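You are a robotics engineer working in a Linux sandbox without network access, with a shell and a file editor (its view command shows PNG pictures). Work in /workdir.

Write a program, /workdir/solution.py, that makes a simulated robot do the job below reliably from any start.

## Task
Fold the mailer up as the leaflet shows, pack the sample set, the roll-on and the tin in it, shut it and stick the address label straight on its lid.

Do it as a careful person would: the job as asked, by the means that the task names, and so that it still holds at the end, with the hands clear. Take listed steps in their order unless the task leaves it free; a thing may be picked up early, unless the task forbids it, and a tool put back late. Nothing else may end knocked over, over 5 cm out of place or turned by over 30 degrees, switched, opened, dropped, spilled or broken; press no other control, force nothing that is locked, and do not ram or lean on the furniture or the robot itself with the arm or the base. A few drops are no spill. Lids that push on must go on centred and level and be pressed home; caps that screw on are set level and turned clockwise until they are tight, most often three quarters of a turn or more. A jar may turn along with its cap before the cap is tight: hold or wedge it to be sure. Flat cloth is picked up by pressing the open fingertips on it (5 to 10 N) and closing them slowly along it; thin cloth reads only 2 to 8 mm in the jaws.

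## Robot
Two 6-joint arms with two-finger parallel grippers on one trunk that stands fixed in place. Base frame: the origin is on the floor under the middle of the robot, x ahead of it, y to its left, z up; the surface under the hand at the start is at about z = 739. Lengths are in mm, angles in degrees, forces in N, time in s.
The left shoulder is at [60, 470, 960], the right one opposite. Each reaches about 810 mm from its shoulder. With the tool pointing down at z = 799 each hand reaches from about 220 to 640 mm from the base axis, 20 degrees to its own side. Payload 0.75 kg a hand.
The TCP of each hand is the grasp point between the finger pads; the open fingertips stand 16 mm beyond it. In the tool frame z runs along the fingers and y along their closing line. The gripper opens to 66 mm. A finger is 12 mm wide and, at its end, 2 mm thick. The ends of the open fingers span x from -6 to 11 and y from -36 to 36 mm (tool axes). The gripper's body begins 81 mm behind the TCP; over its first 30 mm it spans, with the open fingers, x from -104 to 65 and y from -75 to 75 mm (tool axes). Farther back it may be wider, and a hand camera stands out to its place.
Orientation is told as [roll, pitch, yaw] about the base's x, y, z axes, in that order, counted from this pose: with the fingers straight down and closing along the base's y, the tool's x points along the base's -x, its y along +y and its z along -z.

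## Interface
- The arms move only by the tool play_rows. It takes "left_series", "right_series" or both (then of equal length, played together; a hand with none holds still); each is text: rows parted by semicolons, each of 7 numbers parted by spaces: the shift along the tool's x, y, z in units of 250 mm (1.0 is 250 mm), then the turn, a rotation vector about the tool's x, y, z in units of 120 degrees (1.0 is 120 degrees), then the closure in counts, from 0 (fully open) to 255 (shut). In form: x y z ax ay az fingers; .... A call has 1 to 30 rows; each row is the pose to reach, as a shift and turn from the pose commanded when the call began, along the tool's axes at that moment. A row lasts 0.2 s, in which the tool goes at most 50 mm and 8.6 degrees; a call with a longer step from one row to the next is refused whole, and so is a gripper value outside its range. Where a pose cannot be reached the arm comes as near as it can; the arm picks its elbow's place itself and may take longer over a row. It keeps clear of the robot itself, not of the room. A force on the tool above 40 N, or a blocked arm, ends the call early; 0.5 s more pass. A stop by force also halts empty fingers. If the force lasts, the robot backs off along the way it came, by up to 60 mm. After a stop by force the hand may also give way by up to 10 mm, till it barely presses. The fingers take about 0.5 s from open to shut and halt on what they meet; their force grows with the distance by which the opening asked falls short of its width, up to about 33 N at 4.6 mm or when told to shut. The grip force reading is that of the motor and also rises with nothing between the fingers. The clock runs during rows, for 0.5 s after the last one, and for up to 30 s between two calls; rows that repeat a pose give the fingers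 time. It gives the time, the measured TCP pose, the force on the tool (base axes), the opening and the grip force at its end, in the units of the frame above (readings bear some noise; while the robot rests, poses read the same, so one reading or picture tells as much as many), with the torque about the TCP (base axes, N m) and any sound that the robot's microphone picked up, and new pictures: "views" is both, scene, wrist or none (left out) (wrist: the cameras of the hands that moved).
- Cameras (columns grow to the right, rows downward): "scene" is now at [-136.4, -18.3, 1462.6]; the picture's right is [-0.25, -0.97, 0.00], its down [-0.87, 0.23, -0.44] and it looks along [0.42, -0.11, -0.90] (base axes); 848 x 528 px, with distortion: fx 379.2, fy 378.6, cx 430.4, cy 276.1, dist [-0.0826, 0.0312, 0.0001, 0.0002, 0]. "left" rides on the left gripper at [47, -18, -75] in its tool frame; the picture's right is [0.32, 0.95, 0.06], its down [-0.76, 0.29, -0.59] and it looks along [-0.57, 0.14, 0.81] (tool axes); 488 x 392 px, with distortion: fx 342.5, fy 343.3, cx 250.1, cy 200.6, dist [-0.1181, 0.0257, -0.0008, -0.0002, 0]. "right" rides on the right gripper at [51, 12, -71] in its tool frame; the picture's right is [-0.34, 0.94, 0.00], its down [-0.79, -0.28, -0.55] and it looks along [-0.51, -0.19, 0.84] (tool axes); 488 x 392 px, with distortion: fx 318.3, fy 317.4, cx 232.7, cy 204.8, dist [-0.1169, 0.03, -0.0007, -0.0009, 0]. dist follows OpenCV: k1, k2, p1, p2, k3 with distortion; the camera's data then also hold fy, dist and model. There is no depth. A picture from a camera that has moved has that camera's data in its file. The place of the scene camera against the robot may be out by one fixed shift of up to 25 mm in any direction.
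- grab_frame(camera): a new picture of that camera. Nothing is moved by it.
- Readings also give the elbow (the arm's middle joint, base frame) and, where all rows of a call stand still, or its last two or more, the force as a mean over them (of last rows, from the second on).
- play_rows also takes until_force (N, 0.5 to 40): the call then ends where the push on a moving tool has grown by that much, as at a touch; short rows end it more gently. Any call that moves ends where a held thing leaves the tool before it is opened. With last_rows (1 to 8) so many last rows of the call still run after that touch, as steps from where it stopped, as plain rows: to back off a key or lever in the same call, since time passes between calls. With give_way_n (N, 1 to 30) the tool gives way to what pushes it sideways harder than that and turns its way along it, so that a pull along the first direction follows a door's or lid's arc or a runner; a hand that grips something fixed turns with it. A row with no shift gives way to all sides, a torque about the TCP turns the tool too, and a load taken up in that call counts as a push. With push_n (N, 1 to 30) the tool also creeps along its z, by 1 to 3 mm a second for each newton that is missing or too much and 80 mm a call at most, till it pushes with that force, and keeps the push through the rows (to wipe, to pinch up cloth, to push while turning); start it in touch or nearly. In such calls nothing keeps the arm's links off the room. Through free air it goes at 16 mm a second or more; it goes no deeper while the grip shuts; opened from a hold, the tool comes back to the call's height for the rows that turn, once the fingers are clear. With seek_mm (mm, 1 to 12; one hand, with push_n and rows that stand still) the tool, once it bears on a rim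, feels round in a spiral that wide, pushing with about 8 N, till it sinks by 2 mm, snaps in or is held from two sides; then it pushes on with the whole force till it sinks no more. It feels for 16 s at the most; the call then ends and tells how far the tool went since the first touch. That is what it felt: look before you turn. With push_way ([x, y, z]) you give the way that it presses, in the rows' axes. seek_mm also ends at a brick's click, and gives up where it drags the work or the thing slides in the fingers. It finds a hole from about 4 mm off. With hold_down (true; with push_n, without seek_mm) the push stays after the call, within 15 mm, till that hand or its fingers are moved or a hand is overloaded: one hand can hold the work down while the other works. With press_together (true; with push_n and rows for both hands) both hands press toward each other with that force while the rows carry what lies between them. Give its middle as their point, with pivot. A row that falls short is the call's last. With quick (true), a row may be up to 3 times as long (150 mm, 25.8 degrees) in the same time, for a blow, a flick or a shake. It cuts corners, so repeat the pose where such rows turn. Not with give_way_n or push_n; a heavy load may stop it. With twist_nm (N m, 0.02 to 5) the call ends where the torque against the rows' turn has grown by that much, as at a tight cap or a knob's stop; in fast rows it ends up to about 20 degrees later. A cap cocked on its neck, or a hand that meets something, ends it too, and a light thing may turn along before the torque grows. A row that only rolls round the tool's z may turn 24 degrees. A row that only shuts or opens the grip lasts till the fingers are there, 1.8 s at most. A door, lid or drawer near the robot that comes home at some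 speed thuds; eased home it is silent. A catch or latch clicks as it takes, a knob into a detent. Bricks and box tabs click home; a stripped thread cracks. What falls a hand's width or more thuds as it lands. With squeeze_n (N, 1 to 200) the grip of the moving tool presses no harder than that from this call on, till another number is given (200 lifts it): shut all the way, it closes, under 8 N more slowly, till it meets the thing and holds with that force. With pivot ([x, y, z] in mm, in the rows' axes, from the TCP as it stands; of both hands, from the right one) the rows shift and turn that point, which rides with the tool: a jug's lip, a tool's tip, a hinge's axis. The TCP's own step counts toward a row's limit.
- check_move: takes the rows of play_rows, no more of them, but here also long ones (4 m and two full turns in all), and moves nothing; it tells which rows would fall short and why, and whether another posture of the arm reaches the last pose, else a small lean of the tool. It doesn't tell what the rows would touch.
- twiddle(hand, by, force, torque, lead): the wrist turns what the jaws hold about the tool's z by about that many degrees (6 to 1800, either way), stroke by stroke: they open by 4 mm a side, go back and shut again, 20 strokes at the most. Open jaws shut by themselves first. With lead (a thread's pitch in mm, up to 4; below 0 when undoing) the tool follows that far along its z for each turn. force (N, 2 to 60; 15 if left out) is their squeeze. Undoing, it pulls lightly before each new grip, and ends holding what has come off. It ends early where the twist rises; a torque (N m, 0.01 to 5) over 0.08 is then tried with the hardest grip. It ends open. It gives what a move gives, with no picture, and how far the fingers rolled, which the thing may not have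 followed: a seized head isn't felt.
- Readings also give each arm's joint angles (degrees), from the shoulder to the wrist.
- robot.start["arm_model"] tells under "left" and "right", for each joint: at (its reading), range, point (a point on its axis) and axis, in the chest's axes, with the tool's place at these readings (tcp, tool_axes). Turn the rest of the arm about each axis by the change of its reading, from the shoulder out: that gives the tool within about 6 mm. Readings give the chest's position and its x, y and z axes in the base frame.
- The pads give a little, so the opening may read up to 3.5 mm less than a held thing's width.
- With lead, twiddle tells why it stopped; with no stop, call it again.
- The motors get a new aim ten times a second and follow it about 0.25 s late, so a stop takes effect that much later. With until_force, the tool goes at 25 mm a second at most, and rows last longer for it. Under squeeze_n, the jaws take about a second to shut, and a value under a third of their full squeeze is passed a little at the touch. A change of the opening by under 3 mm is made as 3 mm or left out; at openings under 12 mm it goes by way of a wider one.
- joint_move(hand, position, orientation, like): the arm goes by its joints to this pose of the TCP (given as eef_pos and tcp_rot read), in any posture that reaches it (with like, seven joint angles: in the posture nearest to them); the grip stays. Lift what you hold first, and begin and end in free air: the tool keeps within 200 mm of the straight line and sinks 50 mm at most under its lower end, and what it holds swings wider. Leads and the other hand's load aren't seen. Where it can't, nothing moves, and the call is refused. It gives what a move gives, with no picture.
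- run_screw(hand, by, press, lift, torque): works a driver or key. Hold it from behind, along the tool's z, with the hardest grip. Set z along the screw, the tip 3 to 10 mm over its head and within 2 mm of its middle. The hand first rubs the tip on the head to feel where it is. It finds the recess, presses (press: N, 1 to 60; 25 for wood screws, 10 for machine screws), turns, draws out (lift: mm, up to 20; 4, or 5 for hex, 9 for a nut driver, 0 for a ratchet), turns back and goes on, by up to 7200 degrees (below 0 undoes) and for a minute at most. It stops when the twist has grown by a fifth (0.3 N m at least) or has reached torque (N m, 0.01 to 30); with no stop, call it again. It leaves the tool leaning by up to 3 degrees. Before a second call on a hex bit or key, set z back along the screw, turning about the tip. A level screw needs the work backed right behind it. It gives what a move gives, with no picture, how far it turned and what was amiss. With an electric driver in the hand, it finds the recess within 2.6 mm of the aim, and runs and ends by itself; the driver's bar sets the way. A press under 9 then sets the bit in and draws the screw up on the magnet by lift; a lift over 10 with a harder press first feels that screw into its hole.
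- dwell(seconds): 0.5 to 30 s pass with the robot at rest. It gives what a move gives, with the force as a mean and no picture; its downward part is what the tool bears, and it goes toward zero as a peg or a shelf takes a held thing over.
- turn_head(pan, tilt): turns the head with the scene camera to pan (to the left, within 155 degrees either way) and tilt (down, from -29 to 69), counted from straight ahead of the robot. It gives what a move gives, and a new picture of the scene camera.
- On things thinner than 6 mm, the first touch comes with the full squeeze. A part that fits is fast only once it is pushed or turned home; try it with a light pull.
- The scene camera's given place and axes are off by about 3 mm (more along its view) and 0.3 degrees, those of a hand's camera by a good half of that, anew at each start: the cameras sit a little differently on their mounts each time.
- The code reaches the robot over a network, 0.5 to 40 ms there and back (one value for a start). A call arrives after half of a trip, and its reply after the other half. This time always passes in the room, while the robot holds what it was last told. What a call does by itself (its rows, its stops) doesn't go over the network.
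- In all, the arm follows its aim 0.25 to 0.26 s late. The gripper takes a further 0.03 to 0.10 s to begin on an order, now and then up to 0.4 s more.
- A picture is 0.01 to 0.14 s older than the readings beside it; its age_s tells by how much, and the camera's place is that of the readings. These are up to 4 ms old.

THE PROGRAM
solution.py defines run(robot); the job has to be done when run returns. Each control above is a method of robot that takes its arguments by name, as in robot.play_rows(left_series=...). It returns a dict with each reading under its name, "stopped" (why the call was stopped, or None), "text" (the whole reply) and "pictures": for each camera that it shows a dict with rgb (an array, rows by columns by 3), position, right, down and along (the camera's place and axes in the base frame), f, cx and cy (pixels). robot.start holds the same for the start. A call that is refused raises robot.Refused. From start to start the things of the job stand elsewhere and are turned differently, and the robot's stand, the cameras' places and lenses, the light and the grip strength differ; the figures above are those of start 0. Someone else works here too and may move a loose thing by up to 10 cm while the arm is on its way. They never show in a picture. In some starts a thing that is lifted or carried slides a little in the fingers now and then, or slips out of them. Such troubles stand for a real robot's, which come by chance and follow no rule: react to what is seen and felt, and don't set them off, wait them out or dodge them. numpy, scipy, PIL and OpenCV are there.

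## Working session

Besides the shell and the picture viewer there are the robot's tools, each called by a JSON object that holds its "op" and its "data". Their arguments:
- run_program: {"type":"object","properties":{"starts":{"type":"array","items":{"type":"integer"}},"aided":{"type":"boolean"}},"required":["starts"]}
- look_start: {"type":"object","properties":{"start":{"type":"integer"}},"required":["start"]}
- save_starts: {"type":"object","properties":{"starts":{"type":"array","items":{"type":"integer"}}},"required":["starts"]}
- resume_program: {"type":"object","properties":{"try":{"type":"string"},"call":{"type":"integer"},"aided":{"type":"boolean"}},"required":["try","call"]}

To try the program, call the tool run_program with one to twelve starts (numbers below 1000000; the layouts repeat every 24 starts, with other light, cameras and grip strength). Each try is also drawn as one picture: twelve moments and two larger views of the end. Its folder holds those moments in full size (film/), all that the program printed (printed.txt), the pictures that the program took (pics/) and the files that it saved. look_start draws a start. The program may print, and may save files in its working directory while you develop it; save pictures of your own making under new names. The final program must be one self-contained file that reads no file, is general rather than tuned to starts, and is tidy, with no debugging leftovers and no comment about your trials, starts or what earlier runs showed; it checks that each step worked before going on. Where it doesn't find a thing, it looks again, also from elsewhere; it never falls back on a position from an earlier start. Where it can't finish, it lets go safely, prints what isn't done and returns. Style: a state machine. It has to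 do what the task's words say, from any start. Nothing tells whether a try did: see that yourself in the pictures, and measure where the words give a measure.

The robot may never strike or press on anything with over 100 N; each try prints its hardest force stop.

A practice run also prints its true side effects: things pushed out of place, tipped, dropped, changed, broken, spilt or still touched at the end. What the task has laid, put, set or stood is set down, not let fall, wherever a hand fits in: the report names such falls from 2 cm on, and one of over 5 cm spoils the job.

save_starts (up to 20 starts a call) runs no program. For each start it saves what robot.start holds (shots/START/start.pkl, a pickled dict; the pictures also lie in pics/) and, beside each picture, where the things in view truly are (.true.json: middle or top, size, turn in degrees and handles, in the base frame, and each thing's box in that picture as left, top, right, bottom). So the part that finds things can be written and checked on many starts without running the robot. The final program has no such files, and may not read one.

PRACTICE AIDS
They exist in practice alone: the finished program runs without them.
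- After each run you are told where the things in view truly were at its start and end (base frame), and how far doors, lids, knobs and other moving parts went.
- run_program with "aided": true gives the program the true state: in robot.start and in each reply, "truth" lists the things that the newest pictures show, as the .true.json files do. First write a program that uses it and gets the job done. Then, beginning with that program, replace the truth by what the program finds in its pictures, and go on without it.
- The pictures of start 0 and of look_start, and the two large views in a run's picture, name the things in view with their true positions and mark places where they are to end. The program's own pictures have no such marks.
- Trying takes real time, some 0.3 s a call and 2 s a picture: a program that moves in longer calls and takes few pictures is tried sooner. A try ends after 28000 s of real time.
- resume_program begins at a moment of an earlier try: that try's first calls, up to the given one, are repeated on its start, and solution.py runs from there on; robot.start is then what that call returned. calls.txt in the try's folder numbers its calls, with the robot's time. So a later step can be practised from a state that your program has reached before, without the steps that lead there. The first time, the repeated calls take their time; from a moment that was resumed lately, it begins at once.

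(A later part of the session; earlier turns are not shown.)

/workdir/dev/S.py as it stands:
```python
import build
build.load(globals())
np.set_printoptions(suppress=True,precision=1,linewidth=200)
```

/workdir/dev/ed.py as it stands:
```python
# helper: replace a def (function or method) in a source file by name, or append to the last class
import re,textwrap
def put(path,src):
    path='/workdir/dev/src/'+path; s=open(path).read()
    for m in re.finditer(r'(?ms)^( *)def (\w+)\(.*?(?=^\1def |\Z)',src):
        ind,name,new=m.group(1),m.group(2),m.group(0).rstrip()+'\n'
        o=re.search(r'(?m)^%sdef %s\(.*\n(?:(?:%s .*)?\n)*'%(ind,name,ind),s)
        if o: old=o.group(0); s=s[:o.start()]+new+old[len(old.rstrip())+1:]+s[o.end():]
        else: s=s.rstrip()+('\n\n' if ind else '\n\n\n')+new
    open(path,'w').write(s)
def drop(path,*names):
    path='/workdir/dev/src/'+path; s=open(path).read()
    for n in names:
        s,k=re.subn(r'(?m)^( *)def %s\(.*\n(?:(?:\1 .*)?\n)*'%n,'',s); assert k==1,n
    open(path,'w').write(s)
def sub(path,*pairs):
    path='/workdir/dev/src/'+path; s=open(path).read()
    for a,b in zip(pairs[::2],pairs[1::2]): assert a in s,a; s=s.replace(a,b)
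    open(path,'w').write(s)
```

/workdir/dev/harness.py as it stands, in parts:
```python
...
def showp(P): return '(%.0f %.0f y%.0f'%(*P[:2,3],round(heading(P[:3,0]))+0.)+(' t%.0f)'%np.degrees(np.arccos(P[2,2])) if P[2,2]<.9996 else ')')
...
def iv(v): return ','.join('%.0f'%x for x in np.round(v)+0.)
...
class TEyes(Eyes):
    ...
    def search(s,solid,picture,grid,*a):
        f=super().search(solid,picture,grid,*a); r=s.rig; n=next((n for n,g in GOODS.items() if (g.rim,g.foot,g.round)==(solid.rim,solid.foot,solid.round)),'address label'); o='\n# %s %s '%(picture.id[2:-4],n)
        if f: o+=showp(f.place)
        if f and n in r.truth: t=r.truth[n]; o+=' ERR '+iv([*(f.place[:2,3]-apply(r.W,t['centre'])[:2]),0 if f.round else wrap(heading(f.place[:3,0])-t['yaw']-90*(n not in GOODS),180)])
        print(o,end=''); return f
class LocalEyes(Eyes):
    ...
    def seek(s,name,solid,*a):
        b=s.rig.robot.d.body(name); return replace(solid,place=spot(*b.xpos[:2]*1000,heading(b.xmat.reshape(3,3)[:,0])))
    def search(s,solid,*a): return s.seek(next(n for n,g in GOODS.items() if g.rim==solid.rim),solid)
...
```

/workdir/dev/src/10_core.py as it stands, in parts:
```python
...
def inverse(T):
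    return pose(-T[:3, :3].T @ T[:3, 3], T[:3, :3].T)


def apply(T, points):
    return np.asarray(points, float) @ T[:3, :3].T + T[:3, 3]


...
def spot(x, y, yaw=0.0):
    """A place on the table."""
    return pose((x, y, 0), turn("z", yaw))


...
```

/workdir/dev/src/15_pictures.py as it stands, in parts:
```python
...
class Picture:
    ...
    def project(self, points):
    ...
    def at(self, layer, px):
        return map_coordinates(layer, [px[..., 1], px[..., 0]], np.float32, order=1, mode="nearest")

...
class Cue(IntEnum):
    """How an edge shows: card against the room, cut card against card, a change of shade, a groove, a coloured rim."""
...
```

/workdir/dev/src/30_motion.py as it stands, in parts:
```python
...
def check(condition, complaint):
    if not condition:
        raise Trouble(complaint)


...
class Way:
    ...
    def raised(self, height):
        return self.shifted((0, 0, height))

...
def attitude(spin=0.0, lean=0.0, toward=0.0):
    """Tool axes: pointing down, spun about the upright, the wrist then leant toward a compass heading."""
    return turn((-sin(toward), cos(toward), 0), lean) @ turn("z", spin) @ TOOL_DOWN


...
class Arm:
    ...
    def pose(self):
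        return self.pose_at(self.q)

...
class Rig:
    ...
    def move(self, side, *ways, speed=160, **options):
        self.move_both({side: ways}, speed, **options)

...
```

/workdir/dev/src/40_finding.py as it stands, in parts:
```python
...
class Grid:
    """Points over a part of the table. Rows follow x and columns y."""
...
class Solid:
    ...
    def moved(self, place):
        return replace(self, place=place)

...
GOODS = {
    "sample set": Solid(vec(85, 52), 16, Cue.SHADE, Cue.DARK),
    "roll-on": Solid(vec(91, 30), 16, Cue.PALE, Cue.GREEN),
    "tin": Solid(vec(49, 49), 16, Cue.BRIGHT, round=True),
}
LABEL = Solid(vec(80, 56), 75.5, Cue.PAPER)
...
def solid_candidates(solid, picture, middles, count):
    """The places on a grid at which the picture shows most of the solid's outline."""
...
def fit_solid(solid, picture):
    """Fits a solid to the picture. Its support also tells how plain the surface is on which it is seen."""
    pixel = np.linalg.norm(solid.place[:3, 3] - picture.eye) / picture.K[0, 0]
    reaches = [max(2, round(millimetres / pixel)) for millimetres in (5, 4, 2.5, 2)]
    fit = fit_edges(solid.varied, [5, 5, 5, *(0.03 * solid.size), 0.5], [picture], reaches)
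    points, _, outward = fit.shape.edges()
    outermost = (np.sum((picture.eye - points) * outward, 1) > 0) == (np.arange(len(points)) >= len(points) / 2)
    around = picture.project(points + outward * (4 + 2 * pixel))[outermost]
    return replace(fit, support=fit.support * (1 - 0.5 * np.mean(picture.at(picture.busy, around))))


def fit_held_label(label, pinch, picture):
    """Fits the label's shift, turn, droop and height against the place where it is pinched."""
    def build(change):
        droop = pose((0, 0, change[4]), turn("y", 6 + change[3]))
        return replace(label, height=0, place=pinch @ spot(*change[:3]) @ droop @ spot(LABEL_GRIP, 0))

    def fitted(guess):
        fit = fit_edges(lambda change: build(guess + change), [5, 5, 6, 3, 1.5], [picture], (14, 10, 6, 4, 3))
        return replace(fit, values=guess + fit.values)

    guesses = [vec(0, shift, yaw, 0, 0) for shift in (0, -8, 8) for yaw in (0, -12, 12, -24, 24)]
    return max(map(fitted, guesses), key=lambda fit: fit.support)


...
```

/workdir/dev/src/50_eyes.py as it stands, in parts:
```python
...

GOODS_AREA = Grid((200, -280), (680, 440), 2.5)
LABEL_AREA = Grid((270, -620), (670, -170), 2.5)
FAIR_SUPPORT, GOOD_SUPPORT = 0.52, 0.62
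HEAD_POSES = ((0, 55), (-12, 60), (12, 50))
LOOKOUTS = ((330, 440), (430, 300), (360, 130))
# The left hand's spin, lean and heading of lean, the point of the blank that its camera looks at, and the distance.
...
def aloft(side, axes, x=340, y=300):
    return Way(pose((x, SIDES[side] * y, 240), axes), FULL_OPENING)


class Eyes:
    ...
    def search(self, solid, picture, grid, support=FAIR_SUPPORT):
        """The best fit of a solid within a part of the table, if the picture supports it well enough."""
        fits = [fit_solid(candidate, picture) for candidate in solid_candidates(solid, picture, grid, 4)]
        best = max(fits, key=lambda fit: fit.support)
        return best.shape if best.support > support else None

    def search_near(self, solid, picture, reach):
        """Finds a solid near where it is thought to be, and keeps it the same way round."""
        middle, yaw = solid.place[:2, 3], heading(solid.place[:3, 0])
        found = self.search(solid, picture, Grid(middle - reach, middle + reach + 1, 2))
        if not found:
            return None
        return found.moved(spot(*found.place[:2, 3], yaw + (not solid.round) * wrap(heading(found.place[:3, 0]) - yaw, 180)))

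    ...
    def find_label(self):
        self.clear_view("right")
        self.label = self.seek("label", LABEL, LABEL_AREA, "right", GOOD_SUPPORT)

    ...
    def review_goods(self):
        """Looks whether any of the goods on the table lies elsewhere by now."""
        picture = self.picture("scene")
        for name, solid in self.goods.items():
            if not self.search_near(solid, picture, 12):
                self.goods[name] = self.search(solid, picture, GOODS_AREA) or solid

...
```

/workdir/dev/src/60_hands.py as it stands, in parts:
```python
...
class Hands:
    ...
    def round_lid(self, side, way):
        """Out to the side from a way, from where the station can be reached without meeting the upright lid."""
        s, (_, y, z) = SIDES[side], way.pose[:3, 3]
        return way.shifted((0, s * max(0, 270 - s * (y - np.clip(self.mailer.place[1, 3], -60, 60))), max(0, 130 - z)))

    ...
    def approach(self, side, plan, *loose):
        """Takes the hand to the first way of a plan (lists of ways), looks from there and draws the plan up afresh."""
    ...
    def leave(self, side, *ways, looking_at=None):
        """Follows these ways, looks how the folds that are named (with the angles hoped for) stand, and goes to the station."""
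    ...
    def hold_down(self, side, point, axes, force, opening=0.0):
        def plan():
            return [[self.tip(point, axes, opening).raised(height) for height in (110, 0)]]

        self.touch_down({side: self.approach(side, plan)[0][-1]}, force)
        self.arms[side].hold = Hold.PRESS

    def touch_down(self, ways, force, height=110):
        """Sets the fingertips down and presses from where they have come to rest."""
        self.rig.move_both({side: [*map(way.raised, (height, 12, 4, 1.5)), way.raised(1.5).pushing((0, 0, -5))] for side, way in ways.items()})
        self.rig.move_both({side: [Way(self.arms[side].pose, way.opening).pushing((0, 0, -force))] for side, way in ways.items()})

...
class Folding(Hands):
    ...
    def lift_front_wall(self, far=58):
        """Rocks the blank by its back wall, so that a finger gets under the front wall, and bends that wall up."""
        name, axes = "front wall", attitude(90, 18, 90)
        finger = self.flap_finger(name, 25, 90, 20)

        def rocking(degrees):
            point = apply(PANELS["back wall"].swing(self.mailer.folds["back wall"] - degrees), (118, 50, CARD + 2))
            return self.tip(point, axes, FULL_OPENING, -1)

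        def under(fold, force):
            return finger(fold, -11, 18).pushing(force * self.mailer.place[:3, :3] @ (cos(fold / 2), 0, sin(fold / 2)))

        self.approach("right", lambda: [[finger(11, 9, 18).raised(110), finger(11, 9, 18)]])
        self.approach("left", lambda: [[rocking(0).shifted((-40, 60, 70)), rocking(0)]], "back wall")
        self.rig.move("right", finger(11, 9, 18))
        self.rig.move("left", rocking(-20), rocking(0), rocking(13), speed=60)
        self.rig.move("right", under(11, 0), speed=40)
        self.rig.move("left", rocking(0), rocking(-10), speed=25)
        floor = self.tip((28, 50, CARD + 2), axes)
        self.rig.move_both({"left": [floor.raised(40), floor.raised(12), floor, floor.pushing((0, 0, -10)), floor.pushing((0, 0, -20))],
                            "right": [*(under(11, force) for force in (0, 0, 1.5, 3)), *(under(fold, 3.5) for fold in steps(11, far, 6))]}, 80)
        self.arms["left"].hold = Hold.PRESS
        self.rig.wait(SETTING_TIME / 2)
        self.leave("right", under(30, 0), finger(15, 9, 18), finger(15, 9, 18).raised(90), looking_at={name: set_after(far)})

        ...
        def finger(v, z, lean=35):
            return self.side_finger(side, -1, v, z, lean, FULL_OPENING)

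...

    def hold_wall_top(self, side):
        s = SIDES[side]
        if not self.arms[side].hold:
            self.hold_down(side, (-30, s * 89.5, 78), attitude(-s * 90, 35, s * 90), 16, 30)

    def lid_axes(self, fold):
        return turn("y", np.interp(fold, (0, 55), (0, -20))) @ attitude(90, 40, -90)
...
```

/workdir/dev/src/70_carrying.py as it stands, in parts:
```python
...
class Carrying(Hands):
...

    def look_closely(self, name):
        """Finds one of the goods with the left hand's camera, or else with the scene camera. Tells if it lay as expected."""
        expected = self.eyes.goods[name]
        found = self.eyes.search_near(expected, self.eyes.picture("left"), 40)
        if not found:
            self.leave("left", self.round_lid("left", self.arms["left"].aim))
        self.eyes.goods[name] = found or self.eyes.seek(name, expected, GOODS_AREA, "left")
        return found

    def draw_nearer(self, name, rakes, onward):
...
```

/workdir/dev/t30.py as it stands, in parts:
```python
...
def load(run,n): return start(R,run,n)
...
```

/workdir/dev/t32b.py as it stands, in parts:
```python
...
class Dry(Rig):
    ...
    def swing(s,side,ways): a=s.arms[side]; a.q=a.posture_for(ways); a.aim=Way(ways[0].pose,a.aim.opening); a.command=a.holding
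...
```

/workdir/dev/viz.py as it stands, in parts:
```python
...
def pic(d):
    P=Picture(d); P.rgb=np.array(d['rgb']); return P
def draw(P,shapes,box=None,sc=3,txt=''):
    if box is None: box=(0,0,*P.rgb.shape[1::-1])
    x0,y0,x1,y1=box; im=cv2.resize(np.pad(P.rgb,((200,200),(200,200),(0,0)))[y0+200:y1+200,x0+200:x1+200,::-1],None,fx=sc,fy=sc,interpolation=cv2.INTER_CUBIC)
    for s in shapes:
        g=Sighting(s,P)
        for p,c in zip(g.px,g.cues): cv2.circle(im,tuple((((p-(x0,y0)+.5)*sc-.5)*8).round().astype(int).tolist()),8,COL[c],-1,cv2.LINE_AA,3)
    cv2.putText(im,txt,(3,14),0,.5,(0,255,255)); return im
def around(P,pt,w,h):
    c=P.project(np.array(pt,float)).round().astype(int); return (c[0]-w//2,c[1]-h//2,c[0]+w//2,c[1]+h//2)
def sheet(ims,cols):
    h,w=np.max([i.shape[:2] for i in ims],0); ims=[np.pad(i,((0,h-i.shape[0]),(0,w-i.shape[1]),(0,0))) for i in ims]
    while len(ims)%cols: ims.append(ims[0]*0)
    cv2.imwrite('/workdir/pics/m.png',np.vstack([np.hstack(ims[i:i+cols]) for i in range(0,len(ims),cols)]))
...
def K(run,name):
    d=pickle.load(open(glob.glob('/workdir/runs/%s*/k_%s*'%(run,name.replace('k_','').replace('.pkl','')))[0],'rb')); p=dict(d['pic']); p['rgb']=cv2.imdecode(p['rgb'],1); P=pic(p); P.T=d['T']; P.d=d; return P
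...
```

```bash
cd /workdir/dev && cat > e_.py <<'EOF'
from ed import *
sub('60_hands.py','''        self.approach("right", lambda: [[finger(11, 9, 18).raised(110), finger(11, 9, 18)]])
''','''        self.approach("right", lambda: [[finger(19, 11, 18).raised(100), finger(19, 11, 18)]])
''','''        self.rig.move("right", finger(11, 9, 18))
''','''        self.rig.move("right", finger(19, 11, 18))
''','finger(15, 9, 18), finger(15, 9, 18).raised(90)','finger(17, 9, 18), finger(17, 9, 18).raised(90)')
drop('60_hands.py','hold_wall_top')
sub('60_hands.py','''    def touch_down(self,''','''    def hold_wall_top(self, side):
        s = SIDES[side]
        if not self.arms[side].hold:
            self.hold_down(side, (-30, s * 89.5, 78), attitude(-s * 90, 35, s * 90), 16, 30)

    def touch_down(self,''')

sub('50_eyes.py','GOODS_AREA = Grid((200, -280), (680, 440), 2.5)','GOODS_AREA = Grid((160, -200), (700, 440), 2.5)',
'LOOKOUTS = ((330, 440), (430, 300), (360, 130))','''# The left hand's spin and place, from where it looks over the table.
LOOKOUTS = ((0, 330, 440), (180, 400, 270), (150, 360, 190), (0, 340, 220))''',
'''        fits = [fit_solid(candidate, picture) for candidate in solid_candidates(solid, picture, grid, 4)]
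        best = max(fits, key=lambda fit: fit.support)
        return best.shape if best.support > support else None
''','''        best = find_solid(solid, picture, grid)
        return best.shape if best.support > support else None
''','self.seek("label", LABEL, LABEL_AREA, "right", GOOD_SUPPORT)','self.seek("label", LABEL, LABEL_AREA, "right")',
'self.search(solid, picture, GOODS_AREA) or solid','self.search(solid, picture, GOODS_AREA, GOOD_SUPPORT) or solid')
put('50_eyes.py','''    def seek(self, name, solid, grid, side, *taken):
        """Finds a solid in the pictures taken or with the scene camera. Till it is plain to see, a free hand goes round and looks."""
        def pictures():
            yield from taken
            yield self.picture("scene")
            for spin, x, y in LOOKOUTS:
                self.rig.swing(side, [aloft(side, attitude(SIDES[side] * spin), x, y)])
                yield from map(self.picture, ("scene", side))

        fits = []
        for picture in pictures():
            fits.append(find_solid(solid, picture, grid))
            if fits[-1].support > GOOD_SUPPORT:
                break
        best = max(fits, key=lambda fit: fit.support)
        check(best.support > FAIR_SUPPORT, f"the {name} is not seen")
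        return best.shape
''')
sub('40_finding.py','''def fit_held_label(''','''def find_solid(solid, picture, grid):
    """The best fit of a solid within a part of the table."""
    return max((fit_solid(candidate, picture) for candidate in solid_candidates(solid, picture, grid, 4)), key=lambda fit: fit.support)


def fit_held_label(''')
sub('50_eyes.py','''        """The best fit of a solid within a part of the table, if the picture supports it well enough."""
''','')
put('70_carrying.py','''    def look_closely(self, name):
        """Finds one of the goods with the left hand's camera, or else from elsewhere. Tells if it lay as expected."""
        expected, picture = self.eyes.goods[name], self.eyes.picture("left")
        found = self.eyes.search_near(expected, picture, 40)
        if not found:
            self.leave("left", self.round_lid("left", self.arms["left"].aim))
        self.eyes.goods[name] = found or self.eyes.seek(name, expected, GOODS_AREA, "left", picture)
        return found
''')
EOF
python3 e_.py; cat > t48.py <<'EOF'
# true and false supports of the goods in wide searches
from viz import *
from harness import *
import collections
T=collections.defaultdict(list); F=collections.defaultdict(list)
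for run in sorted(sum((glob.glob('../runs/'+g) for g in sys.argv[1].split(',')),[])):
    seen=set()
    for f in sorted(glob.glob(run+'/k_*.pkl')):
        d=pickle.load(open(f,'rb')); by=d['by'].split(':')[0]
        if by not in('survey','look_closely','pack') or by=='pack' and d['cam']!='scene' or by!='look_closely' and by in seen: continue
        seen.add(by); p=dict(d['pic']); p['rgb']=cv2.imdecode(p['rgb'],1); P=pic(p); P.T=d['T']
        for k,g in GOODS.items():
            t=d['truth'][k]; c=apply(d['W'],t['centre'])[:2]
            fits=[fit_solid(x,P) for x in solid_candidates(g,P,GOODS_AREA,6)]; D=[np.linalg.norm(x.shape.place[:2,3]-c) for x in fits]
            tr=[x.support for x,e in zip(fits,D) if e<6]; fa=[(round(x.support,2),run[10:12]+'/'+run[18:]+':'+f.split('k_')[1][:3],iv(x.shape.place[:2,3])) for x,e in zip(fits,D) if e>60]
            if d['cam']=='scene': T[k].append(max(tr,default=0))
            if fa: F[k,d['cam']].append(max(fa))
for k in T: print(k,'true',np.sort(T[k]).round(2)[:10])
for k in F: print(k,'false',[(float(a),b,c) for a,b,c in sorted(F[k])[::-1][:4]])
EOF
(timeout 570 python3 t48.py '065*' > /tmp/a.txt 2>&1 & timeout 570 python3 t48.py '063*,064_start3[1-4]' > /tmp/b.txt 2>&1; wait); cat /tmp/a.txt /tmp/b.txt
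```

```text
sample set true [0. 0. 0. 0. 0. 0. 0. 0. 0. 0.]
roll-on true [0.  0.  0.  0.  0.  0.5 0.6 0.7 0.7 0.7]
tin true [0.  0.  0.5 0.6 0.6 0.7 0.8 0.9 0.9 0.9]
('sample set', 'scene') false [(0.6200000047683716, '5_/7:082', '680,-144'), (0.6000000238418579, '5_/6:084', '679,-82'), (0.6000000238418579, '5_/3:084', '663,-70'), (0.5799999833106995, '5_/1:082', '696,-193')]
('roll-on', 'scene') false [(0.4000000059604645, '5_/1:167', '597,199'), (0.3799999952316284, '5_/7:440', '414,-3'), (0.3799999952316284, '5_/1:143', '635,171'), (0.3700000047683716, '5_/9:469', '422,11')]
('tin', 'scene') false [(0.5400000214576721, '5_/5:510', '612,170'), (0.49000000953674316, '5_/5:548', '386,48'), (0.47999998927116394, '5_/8:084', '642,132'), (0.4699999988079071, '5_/6:444', '272,292')]
('sample set', 'left') false [(0.6100000143051147, '5_/9:474', '513,167'), (0.5600000023841858, '5_/0:455', '542,188'), (0.5199999809265137, '5_/3:512', '575,305'), (0.5199999809265137, '5_/1:093', '550,136')]
('roll-on', 'left') false [(0.44999998807907104, '5_/5:152', '503,30'), (0.4300000071525574, '5_/5:091', '515,131'), (0.4000000059604645, '5_/9:116', '537,164'), (0.4000000059604645, '5_/7:108', '243,232')]
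('tin', 'left') false [(0.5099999904632568, '5_/8:160', '499,288'), (0.4399999976158142, '5_/1:169', '654,20'), (0.4099999964237213, '5_/1:145', '654,19'), (0.3700000047683716, '5_/7:147', '435,120')]
sample set true [0.  0.  0.  0.  0.  0.4 0.7 0.7 0.7 0.8]
roll-on true [0.  0.  0.  0.  0.  0.6 0.6 0.6 0.7 0.8]
tin true [0.  0.  0.7 0.7 0.7 0.8 0.8 0.9 0.9 0.9]
('sample set', 'scene') false [(0.6399999856948853, '3_/:088', '680,-144'), (0.6000000238418579, '4_/4:084', '685,-90'), (0.6000000238418579, '3_/4:084', '675,-70'), (0.5899999737739563, '3_/4:417', '502,312')]
('roll-on', 'scene') false [(0.38999998569488525, '4_/1:082', '483,144'), (0.38999998569488525, '3_/7:438', '418,0'), (0.38999998569488525, '3_/5:427', '414,-3'), (0.3799999952316284, '3_/0:425', '419,-2')]
('tin', 'scene') false [(0.49000000953674316, '4_/2:084', '655,57'), (0.4699999988079071, '3_/9:464', '563,280'), (0.46000000834465027, '3_/:419', '684,116'), (0.4399999976158142, '4_/3:080', '650,-4')]
('roll-on', 'left') false [(0.41999998688697815, '3_/9:109', '507,323'), (0.4000000059604645, '3_/9:163', '268,277'), (0.3799999952316284, '4_/2:132', '279,331'), (0.3799999952316284, '3_/:425', '616,186')]
('tin', 'left') false [(0.5699999928474426, '3_/0:429', '525,266'), (0.5400000214576721, '3_/9:155', '529,209'), (0.4099999964237213, '3_/7:153', '440,-4'), (0.36000001430511475, '4_/3:482', '664,56')]
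('sample set', 'left') false [(0.5699999928474426, '3_/6:446', '538,189'), (0.5600000023841858, '3_/9:524', '551,305'), (0.5400000214576721, '3_/:479', '589,138'), (0.5199999809265137, '3_/:098', '457,189')]
```

```bash
cd /workdir/dev && sed -n 1,62p src/15_pictures.py; cat > t49.py <<'EOF'
from viz import *
from harness import *
ims=[]
for run,n,k,c in (('065_start57',82,'s',(680,-144)),('065_start53',84,'s',(663,-70)),('063_start24',417,'s',(502,312)),('065_start59',474,'s',(513,167)),('065_start50',455,'s',(542,188)),('063_start30',429,'t',(525,266)),('065_start55',510,'t',(612,170)),('063_start29',155,'t',(529,209))):
    try: P=K(run,'%03d'%n)
    except IndexError: continue
    g=next(v for m,v in GOODS.items() if m[0]==k); f=find_solid(g,P,Grid(vec(*c)-8,vec(*c)+9,2)); ims.append(draw(P,[f.shape],around(P,(*c,0),*((90,70) if P.d['cam']=='scene' else (360,280))),4 if P.d['cam']=='scene' else 1,'%.2f'%f.support))
sheet(ims,4)
EOF
python3 t49.py
```

```text
# ---------------------------------------------------------------- pictures

class Picture:
    """One camera picture with its lens, its place and the maps in which edges are looked for."""

    def __init__(self, data):
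        self.K = np.array([[data["f"], 0, data["cx"]], [0, data.get("fy", data["f"]), data["cy"]], [0, 0, 1.0]])
        self.dist = np.array(data.get("dist", np.zeros(5)), float)
        axes = np.column_stack([data["right"], data["down"], data["along"]])
        self.T = pose(data["position"], Rotation.from_matrix(axes).as_matrix())
        red, green, blue = cv2.split(cv2.GaussianBlur(np.float32(data["rgb"]), (0, 0), 0.7) + 8)
        red, blue = (layer / np.median((layer / green)[np.abs(np.log(red / green)) < 0.18]) for layer in (red, blue))
        level = cv2.GaussianBlur((red + green + blue) / 3, (0, 0), 3)
        self.light = (red + green + blue) / 3
        self.level = level + 10
        self.pink = red - green
        self.green = np.maximum(green - (red + blue) / 2, 0)
        self.pale = self.green + self.light / 2
        self.paper = cv2.morphologyEx(np.minimum.reduce([red, green, blue]), cv2.MORPH_CLOSE, np.ones((7, 7)))
        self.card = (self.pink > 0.13 * self.light) & (self.pink > 13)
        dim = (self.light < 0.52 * np.percentile(self.light, 80)) & ~self.card
        self.dark = cv2.morphologyEx(np.uint8(dim), cv2.MORPH_OPEN, np.ones((4, 4)))
        spread = cv2.morphologyEx(cv2.merge([red, green, blue]), cv2.MORPH_GRADIENT, np.ones((3, 3))).max(2)
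        self.busy = spread > 0.14 * self.level
        self.blocked = cv2.dilate(self.dark, np.ones((5, 5)))

    @property
    def eye(self):
        return self.T[:3, 3]

    def project(self, points):
        p = apply(inverse(self.T), points)
        z = np.maximum(p[..., 2], 1.0)
        x, y = p[..., 0] / z, p[..., 1] / z
        k1, k2, p1, p2, _ = self.dist
        r2 = np.minimum(x * x + y * y, 3.0)
        g = 1 + k1 * r2 + k2 * r2 * r2
        xd = x * g + 2 * p1 * x * y + p2 * (r2 + 2 * x * x)
        yd = y * g + p1 * (r2 + 2 * y * y) + 2 * p2 * x * y
        return np.stack([self.K[0, 0] * xd + self.K[0, 2], self.K[1, 1] * yd + self.K[1, 2]], -1)

    def rays(self, px):
        """The sight lines through these pixels, in the camera's axes."""
        return np.insert(cv2.undistortPoints(np.float64(px)[:, None], self.K, self.dist)[:, 0], 2, 1, 1)

    def holds(self, px, margin=1):
        h, w = self.light.shape
        return (px[..., 0] >= margin) & (px[..., 0] <= w - 1 - margin) & (px[..., 1] >= margin) & (px[..., 1] <= h - 1 - margin)

    def at(self, layer, px):
        return map_coordinates(layer, [px[..., 1], px[..., 0]], np.float32, order=1, mode="nearest")

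    def response(self, cue, px, outward):
        """How well the picture shows an edge of this kind at these pixels; a clear one gives 1 or more."""
        def step(layer):
            return self.at(layer, px - outward) - self.at(layer, px + outward)

        def groove(layer):
            near_bank, near, far, far_bank = (self.at(layer, px + shift * outward) for shift in (-2.5, -0.4, 0.4, 2.5))
            return np.minimum(near_bank, far_bank) - (near + far) / 2

        measures = {
```

View /workdir/pics/m.png

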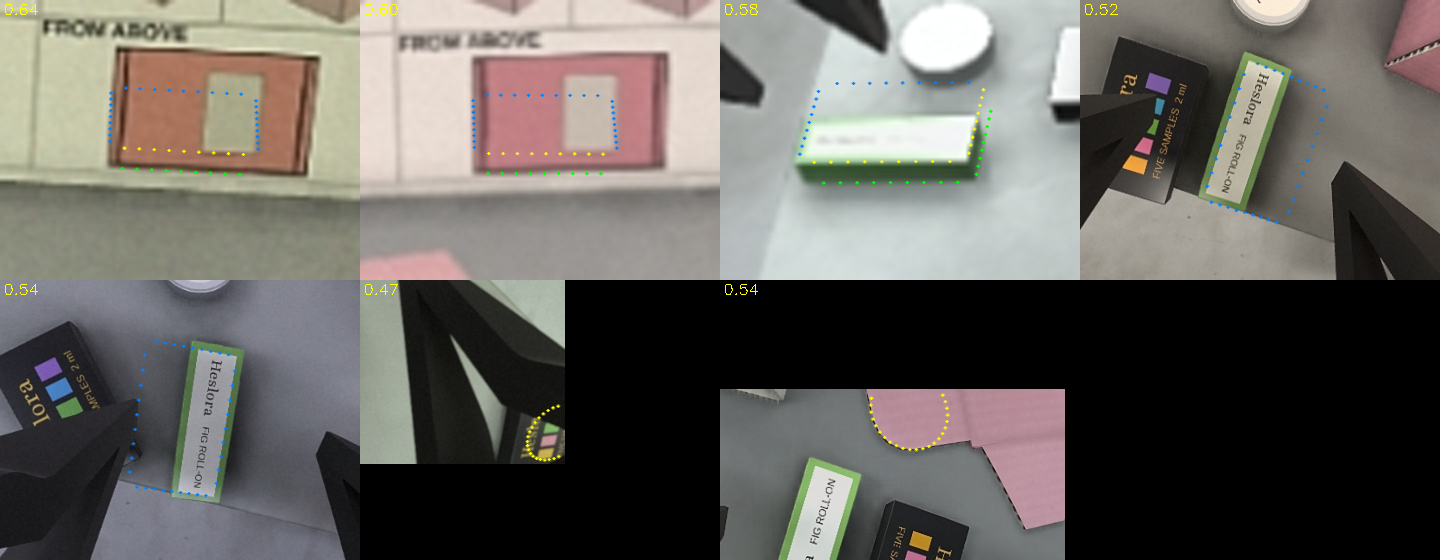

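```bash
cd /workdir/dev && sed -n 62,80p src/15_pictures.py; cat > e_.py <<'EOF'
from ed import *
sub('40_finding.py','''    """Fits a solid to the picture. Its support also tells how plain the surface is on which it is seen."""''',
'''    """Fits a solid to the picture. Its support is the less for clutter round it, and for colours of other things on it."""''',
'''    return replace(fit, support=fit.support * (1 - 0.5 * np.mean(picture.at(picture.busy, around))))
''','''    within = picture.project(points - outward * (1 + pixel))[outermost]
    foreign = picture.card | (picture.green > 0.12 * picture.level) & (solid.foot != Cue.GREEN)
    clutter, stain = np.mean(picture.at(picture.busy, around)), np.mean(picture.at(foreign, within))
    return replace(fit, support=fit.support * (1 - 0.5 * clutter) * np.interp(stain, (0.15, 0.5), (1, 0.7)))
''')
EOF
python3 e_.py; cat > t48.py <<'EOF'
# true and false supports of the goods in wide searches
from viz import *
from harness import *
import collections,S
T=collections.defaultdict(list); F=collections.defaultdict(list); ST=collections.defaultdict(list)
_i=np.interp; last=[0]
def interp(x,a,b):
    if tuple(b)==(1,0.7): last[0]=x
    return _i(x,a,b)
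np.interp=interp
for run in sorted(sum((glob.glob('../runs/'+g) for g in sys.argv[1].split(',')),[])):
    seen=set()
    for f in sorted(glob.glob(run+'/k_*.pkl')):
        d=pickle.load(open(f,'rb')); by=d['by'].split(':')[0]; inside=by=='pack' and d['cam']!='scene'
        if by not in('survey','look_closely','pack') or d['cam']=='scene' and by in seen: continue
        seen.add(by); p=dict(d['pic']); p['rgb']=cv2.imdecode(p['rgb'],1); P=pic(p); P.T=d['T']; tag=run[9:11]+'/'+run[17:]+':'+f.split('k_')[1][:3]
        if inside: P.T=pose((0,0,-CARD))@P.T
        for k,g in GOODS.items():
            t=d['truth'][k]; c=apply(d['W'],t['centre'])[:2]; inbox=np.all(abs(apply(inverse(d['mailer'][0]),(*c,0))[:2])<(56,86))
            if inside and not inbox: continue
            fits=[(fit_solid(x,P),last[0]) for x in solid_candidates(g,P,Grid(c-25,c+26,2) if inside else GOODS_AREA,4)]; D=[np.linalg.norm(x.shape.place[:2,3]-c) for x,_ in fits]
            tr=[(x.support,s) for (x,s),e in zip(fits,D) if e<6]; fa=[(x.support,tag,iv(x.shape.place[:2,3])) for (x,_),e in zip(fits,D) if e>60]
            near=d['cam']=='left' and k==min(GOODS,key=lambda m:np.linalg.norm(P.project(vec(*apply(d['W'],d['truth'][m]['centre'])[:2],8))-(244,130)))
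            if by=='survey' or inside or near: m=max(tr,default=(0,0)); T[k,by].append((m[0],tag)); ST[k,by].append(m[1])
            if fa: F[k].append(max(fa))
for k in sorted(T): print(*k,'true',*('%.2f@%s'%x for x in sorted(T[k])[:4]),'stain max %.2f'%max(ST[k]))
for k in F: print(k,'false',*('%.2f@%s(%s)'%x for x in sorted(F[k])[::-1][:4]))
EOF
(timeout 570 python3 t48.py '065*' > /tmp/a.txt 2>&1 & timeout 570 python3 t48.py '063*,064_start3[1-4]' > /tmp/b.txt 2>&1; wait); cat /tmp/a.txt /tmp/b.txt
```

```text
        measures = {
            Cue.CARD: lambda: step(self.pink) / 0.10,
            Cue.CUT: lambda: groove(self.pink) / 0.06,
            Cue.SHADE: lambda: np.abs(step(self.light)) / 0.14,
            Cue.CREASE: lambda: groove(self.light) / 0.04,
            Cue.GREEN: lambda: step(self.green) / 0.10,
            Cue.PALE: lambda: step(self.pale) / 0.10,
            Cue.BRIGHT: lambda: step(self.light) / 0.14,
            Cue.PAPER: lambda: step(self.paper) / 0.14,
            Cue.DARK: lambda: -step(self.light) / 0.30,
        }
        return measures[cue]() / self.at(self.level, px) * self.holds(px, 3)


class Cue(IntEnum):
    """How an edge shows: card against the room, cut card against card, a change of shade, a groove, a coloured rim."""

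    HIDDEN, CARD, CUT, SHADE, CREASE, GREEN, PALE, BRIGHT, PAPER, DARK = range(10)

roll-on look_closely true 0.00@65/51:137 0.00@65/51:161 0.64@65/58:496 0.69@65/58:133 stain max 0.00
roll-on pack true 0.00@65/52:502 0.00@65/52:505 0.30@65/56:520 0.41@65/59:519 stain max 0.39
roll-on survey true 0.78@65/53:084 0.79@65/56:084 0.81@65/55:082 0.81@65/35:080 stain max 0.00
sample set look_closely true 0.57@65/51:130 0.59@65/51:154 0.89@65/53:484 0.91@65/57:508 stain max 0.00
sample set pack true 0.00@65/53:529 0.00@65/53:532 0.00@65/56:482 0.00@65/56:485 stain max 0.31
sample set survey true 0.79@65/58:084 0.80@65/51:082 0.82@65/57:082 0.83@65/50:072 stain max 0.00
tin look_closely true 0.00@65/55:147 0.65@65/35:091 0.68@65/35:557 0.76@65/35:106 stain max 0.00
tin pack true 0.21@65/52:446 0.22@65/57:528 0.24@65/57:525 0.52@65/55:528 stain max 0.59
tin survey true 0.69@65/55:082 0.89@65/52:084 0.89@65/56:084 0.90@65/51:082 stain max 0.00
roll-on false 0.45@65/35:152(503,30) 0.43@65/35:091(515,131) 0.40@65/57:108(243,232) 0.40@65/59:116(537,164)
tin false 0.51@65/58:160(499,288) 0.48@65/58:084(642,132) 0.47@65/56:444(272,292) 0.46@65/55:082(663,-84)
sample set false 0.56@65/50:455(542,188) 0.52@65/53:512(575,305) 0.47@65/50:098(541,189) 0.46@65/35:152(557,83)
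roll-on look_closely true 0.69@63/29:155 0.90@63/27:107 0.92@63/27:442 0.94@63/26:097 stain max 0.00
roll-on pack true 0.00@63/24:494 0.00@63/24:497 0.00@63/25:504 0.00@63/25:507 stain max 0.25
roll-on survey true 0.64@63/24:084 0.75@63/25:084 0.81@63/9:088 0.82@63/29:084 stain max 0.00
sample set look_closely true 0.86@64/34:422 0.88@63/30:109 0.88@63/30:457 0.89@63/9:488 stain max 0.00
sample set pack true 0.00@63/24:494 0.00@63/24:497 0.00@63/29:541 0.00@63/29:544 stain max 0.40
sample set survey true 0.00@63/4:084 0.72@63/30:084 0.73@63/9:088 0.75@64/31:082 stain max 0.00
tin look_closely true 0.00@63/9:136 0.73@63/27:498 0.78@64/34:132 0.82@63/4:117 stain max 0.00
tin pack true 0.29@63/9:508 0.78@64/31:439 0.78@63/4:471 0.78@64/31:436 stain max 0.58
tin survey true 0.65@63/25:084 0.81@64/33:080 0.88@63/29:084 0.89@63/27:082 stain max 0.00
sample set false 0.54@63/4:479(589,138) 0.51@63/4:094(454,210) 0.51@63/26:446(538,189) 0.48@63/24:417(502,312)
roll-on false 0.40@63/29:163(268,277) 0.39@63/29:109(507,323) 0.38@63/25:431(208,220) 0.38@63/9:425(616,186)
tin false 0.57@63/30:429(525,266) 0.49@64/32:084(655,57) 0.47@63/29:464(563,280) 0.43@63/4:084(681,104)
```

```bash
cd /workdir/dev && cat > t49.py <<'EOF'
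from viz import *
from harness import *
ims=[]
for run,n,k in (('065_start52',505,'r'),('065_start53',532,'s'),('065_start56',485,'s'),('065_start57',528,'t'),('063_start24',497,'r'),('063_start25',507,'r'),('065_start59',550,'r'),('063_start4',84,'s')):
    P=K(run,'%03d'%n); m=next(m for m in GOODS if m[0]==k); g=GOODS[m]; t=P.d['truth'][m]; c=apply(P.d['W'],t['centre'])[:2]
    if P.d['cam']!='scene': P.T=pose((0,0,-CARD))@P.T
    else: print([(showp(x.place),round(float(fit_solid(x,P).support),2)) for x in solid_candidates(g,P,GOODS_AREA,10)])
    f=fit_solid(g.moved(spot(*c,t['yaw'])),P); ims.append(draw(P,[f.shape],around(P,(*c,0),200,160) if P.d['cam']=='scene' else None,2 if P.d['cam']=='scene' else .82,'%.2f'%f.support))
sheet(ims,4)
EOF
python3 t49.py
```

```text
[('(562 228 y10)', 0.69), ('(470 200 y25)', 0.45), ('(160 380 y0)', 0.24), ('(465 215 y15)', 0.41), ('(560 242 y25)', 0.36), ('(698 -122 y-90)', 0.37), ('(458 230 y20)', 0.46), ('(565 212 y10)', 0.48), ('(548 225 y10)', 0.32), ('(160 395 y0)', 0.2)]
```

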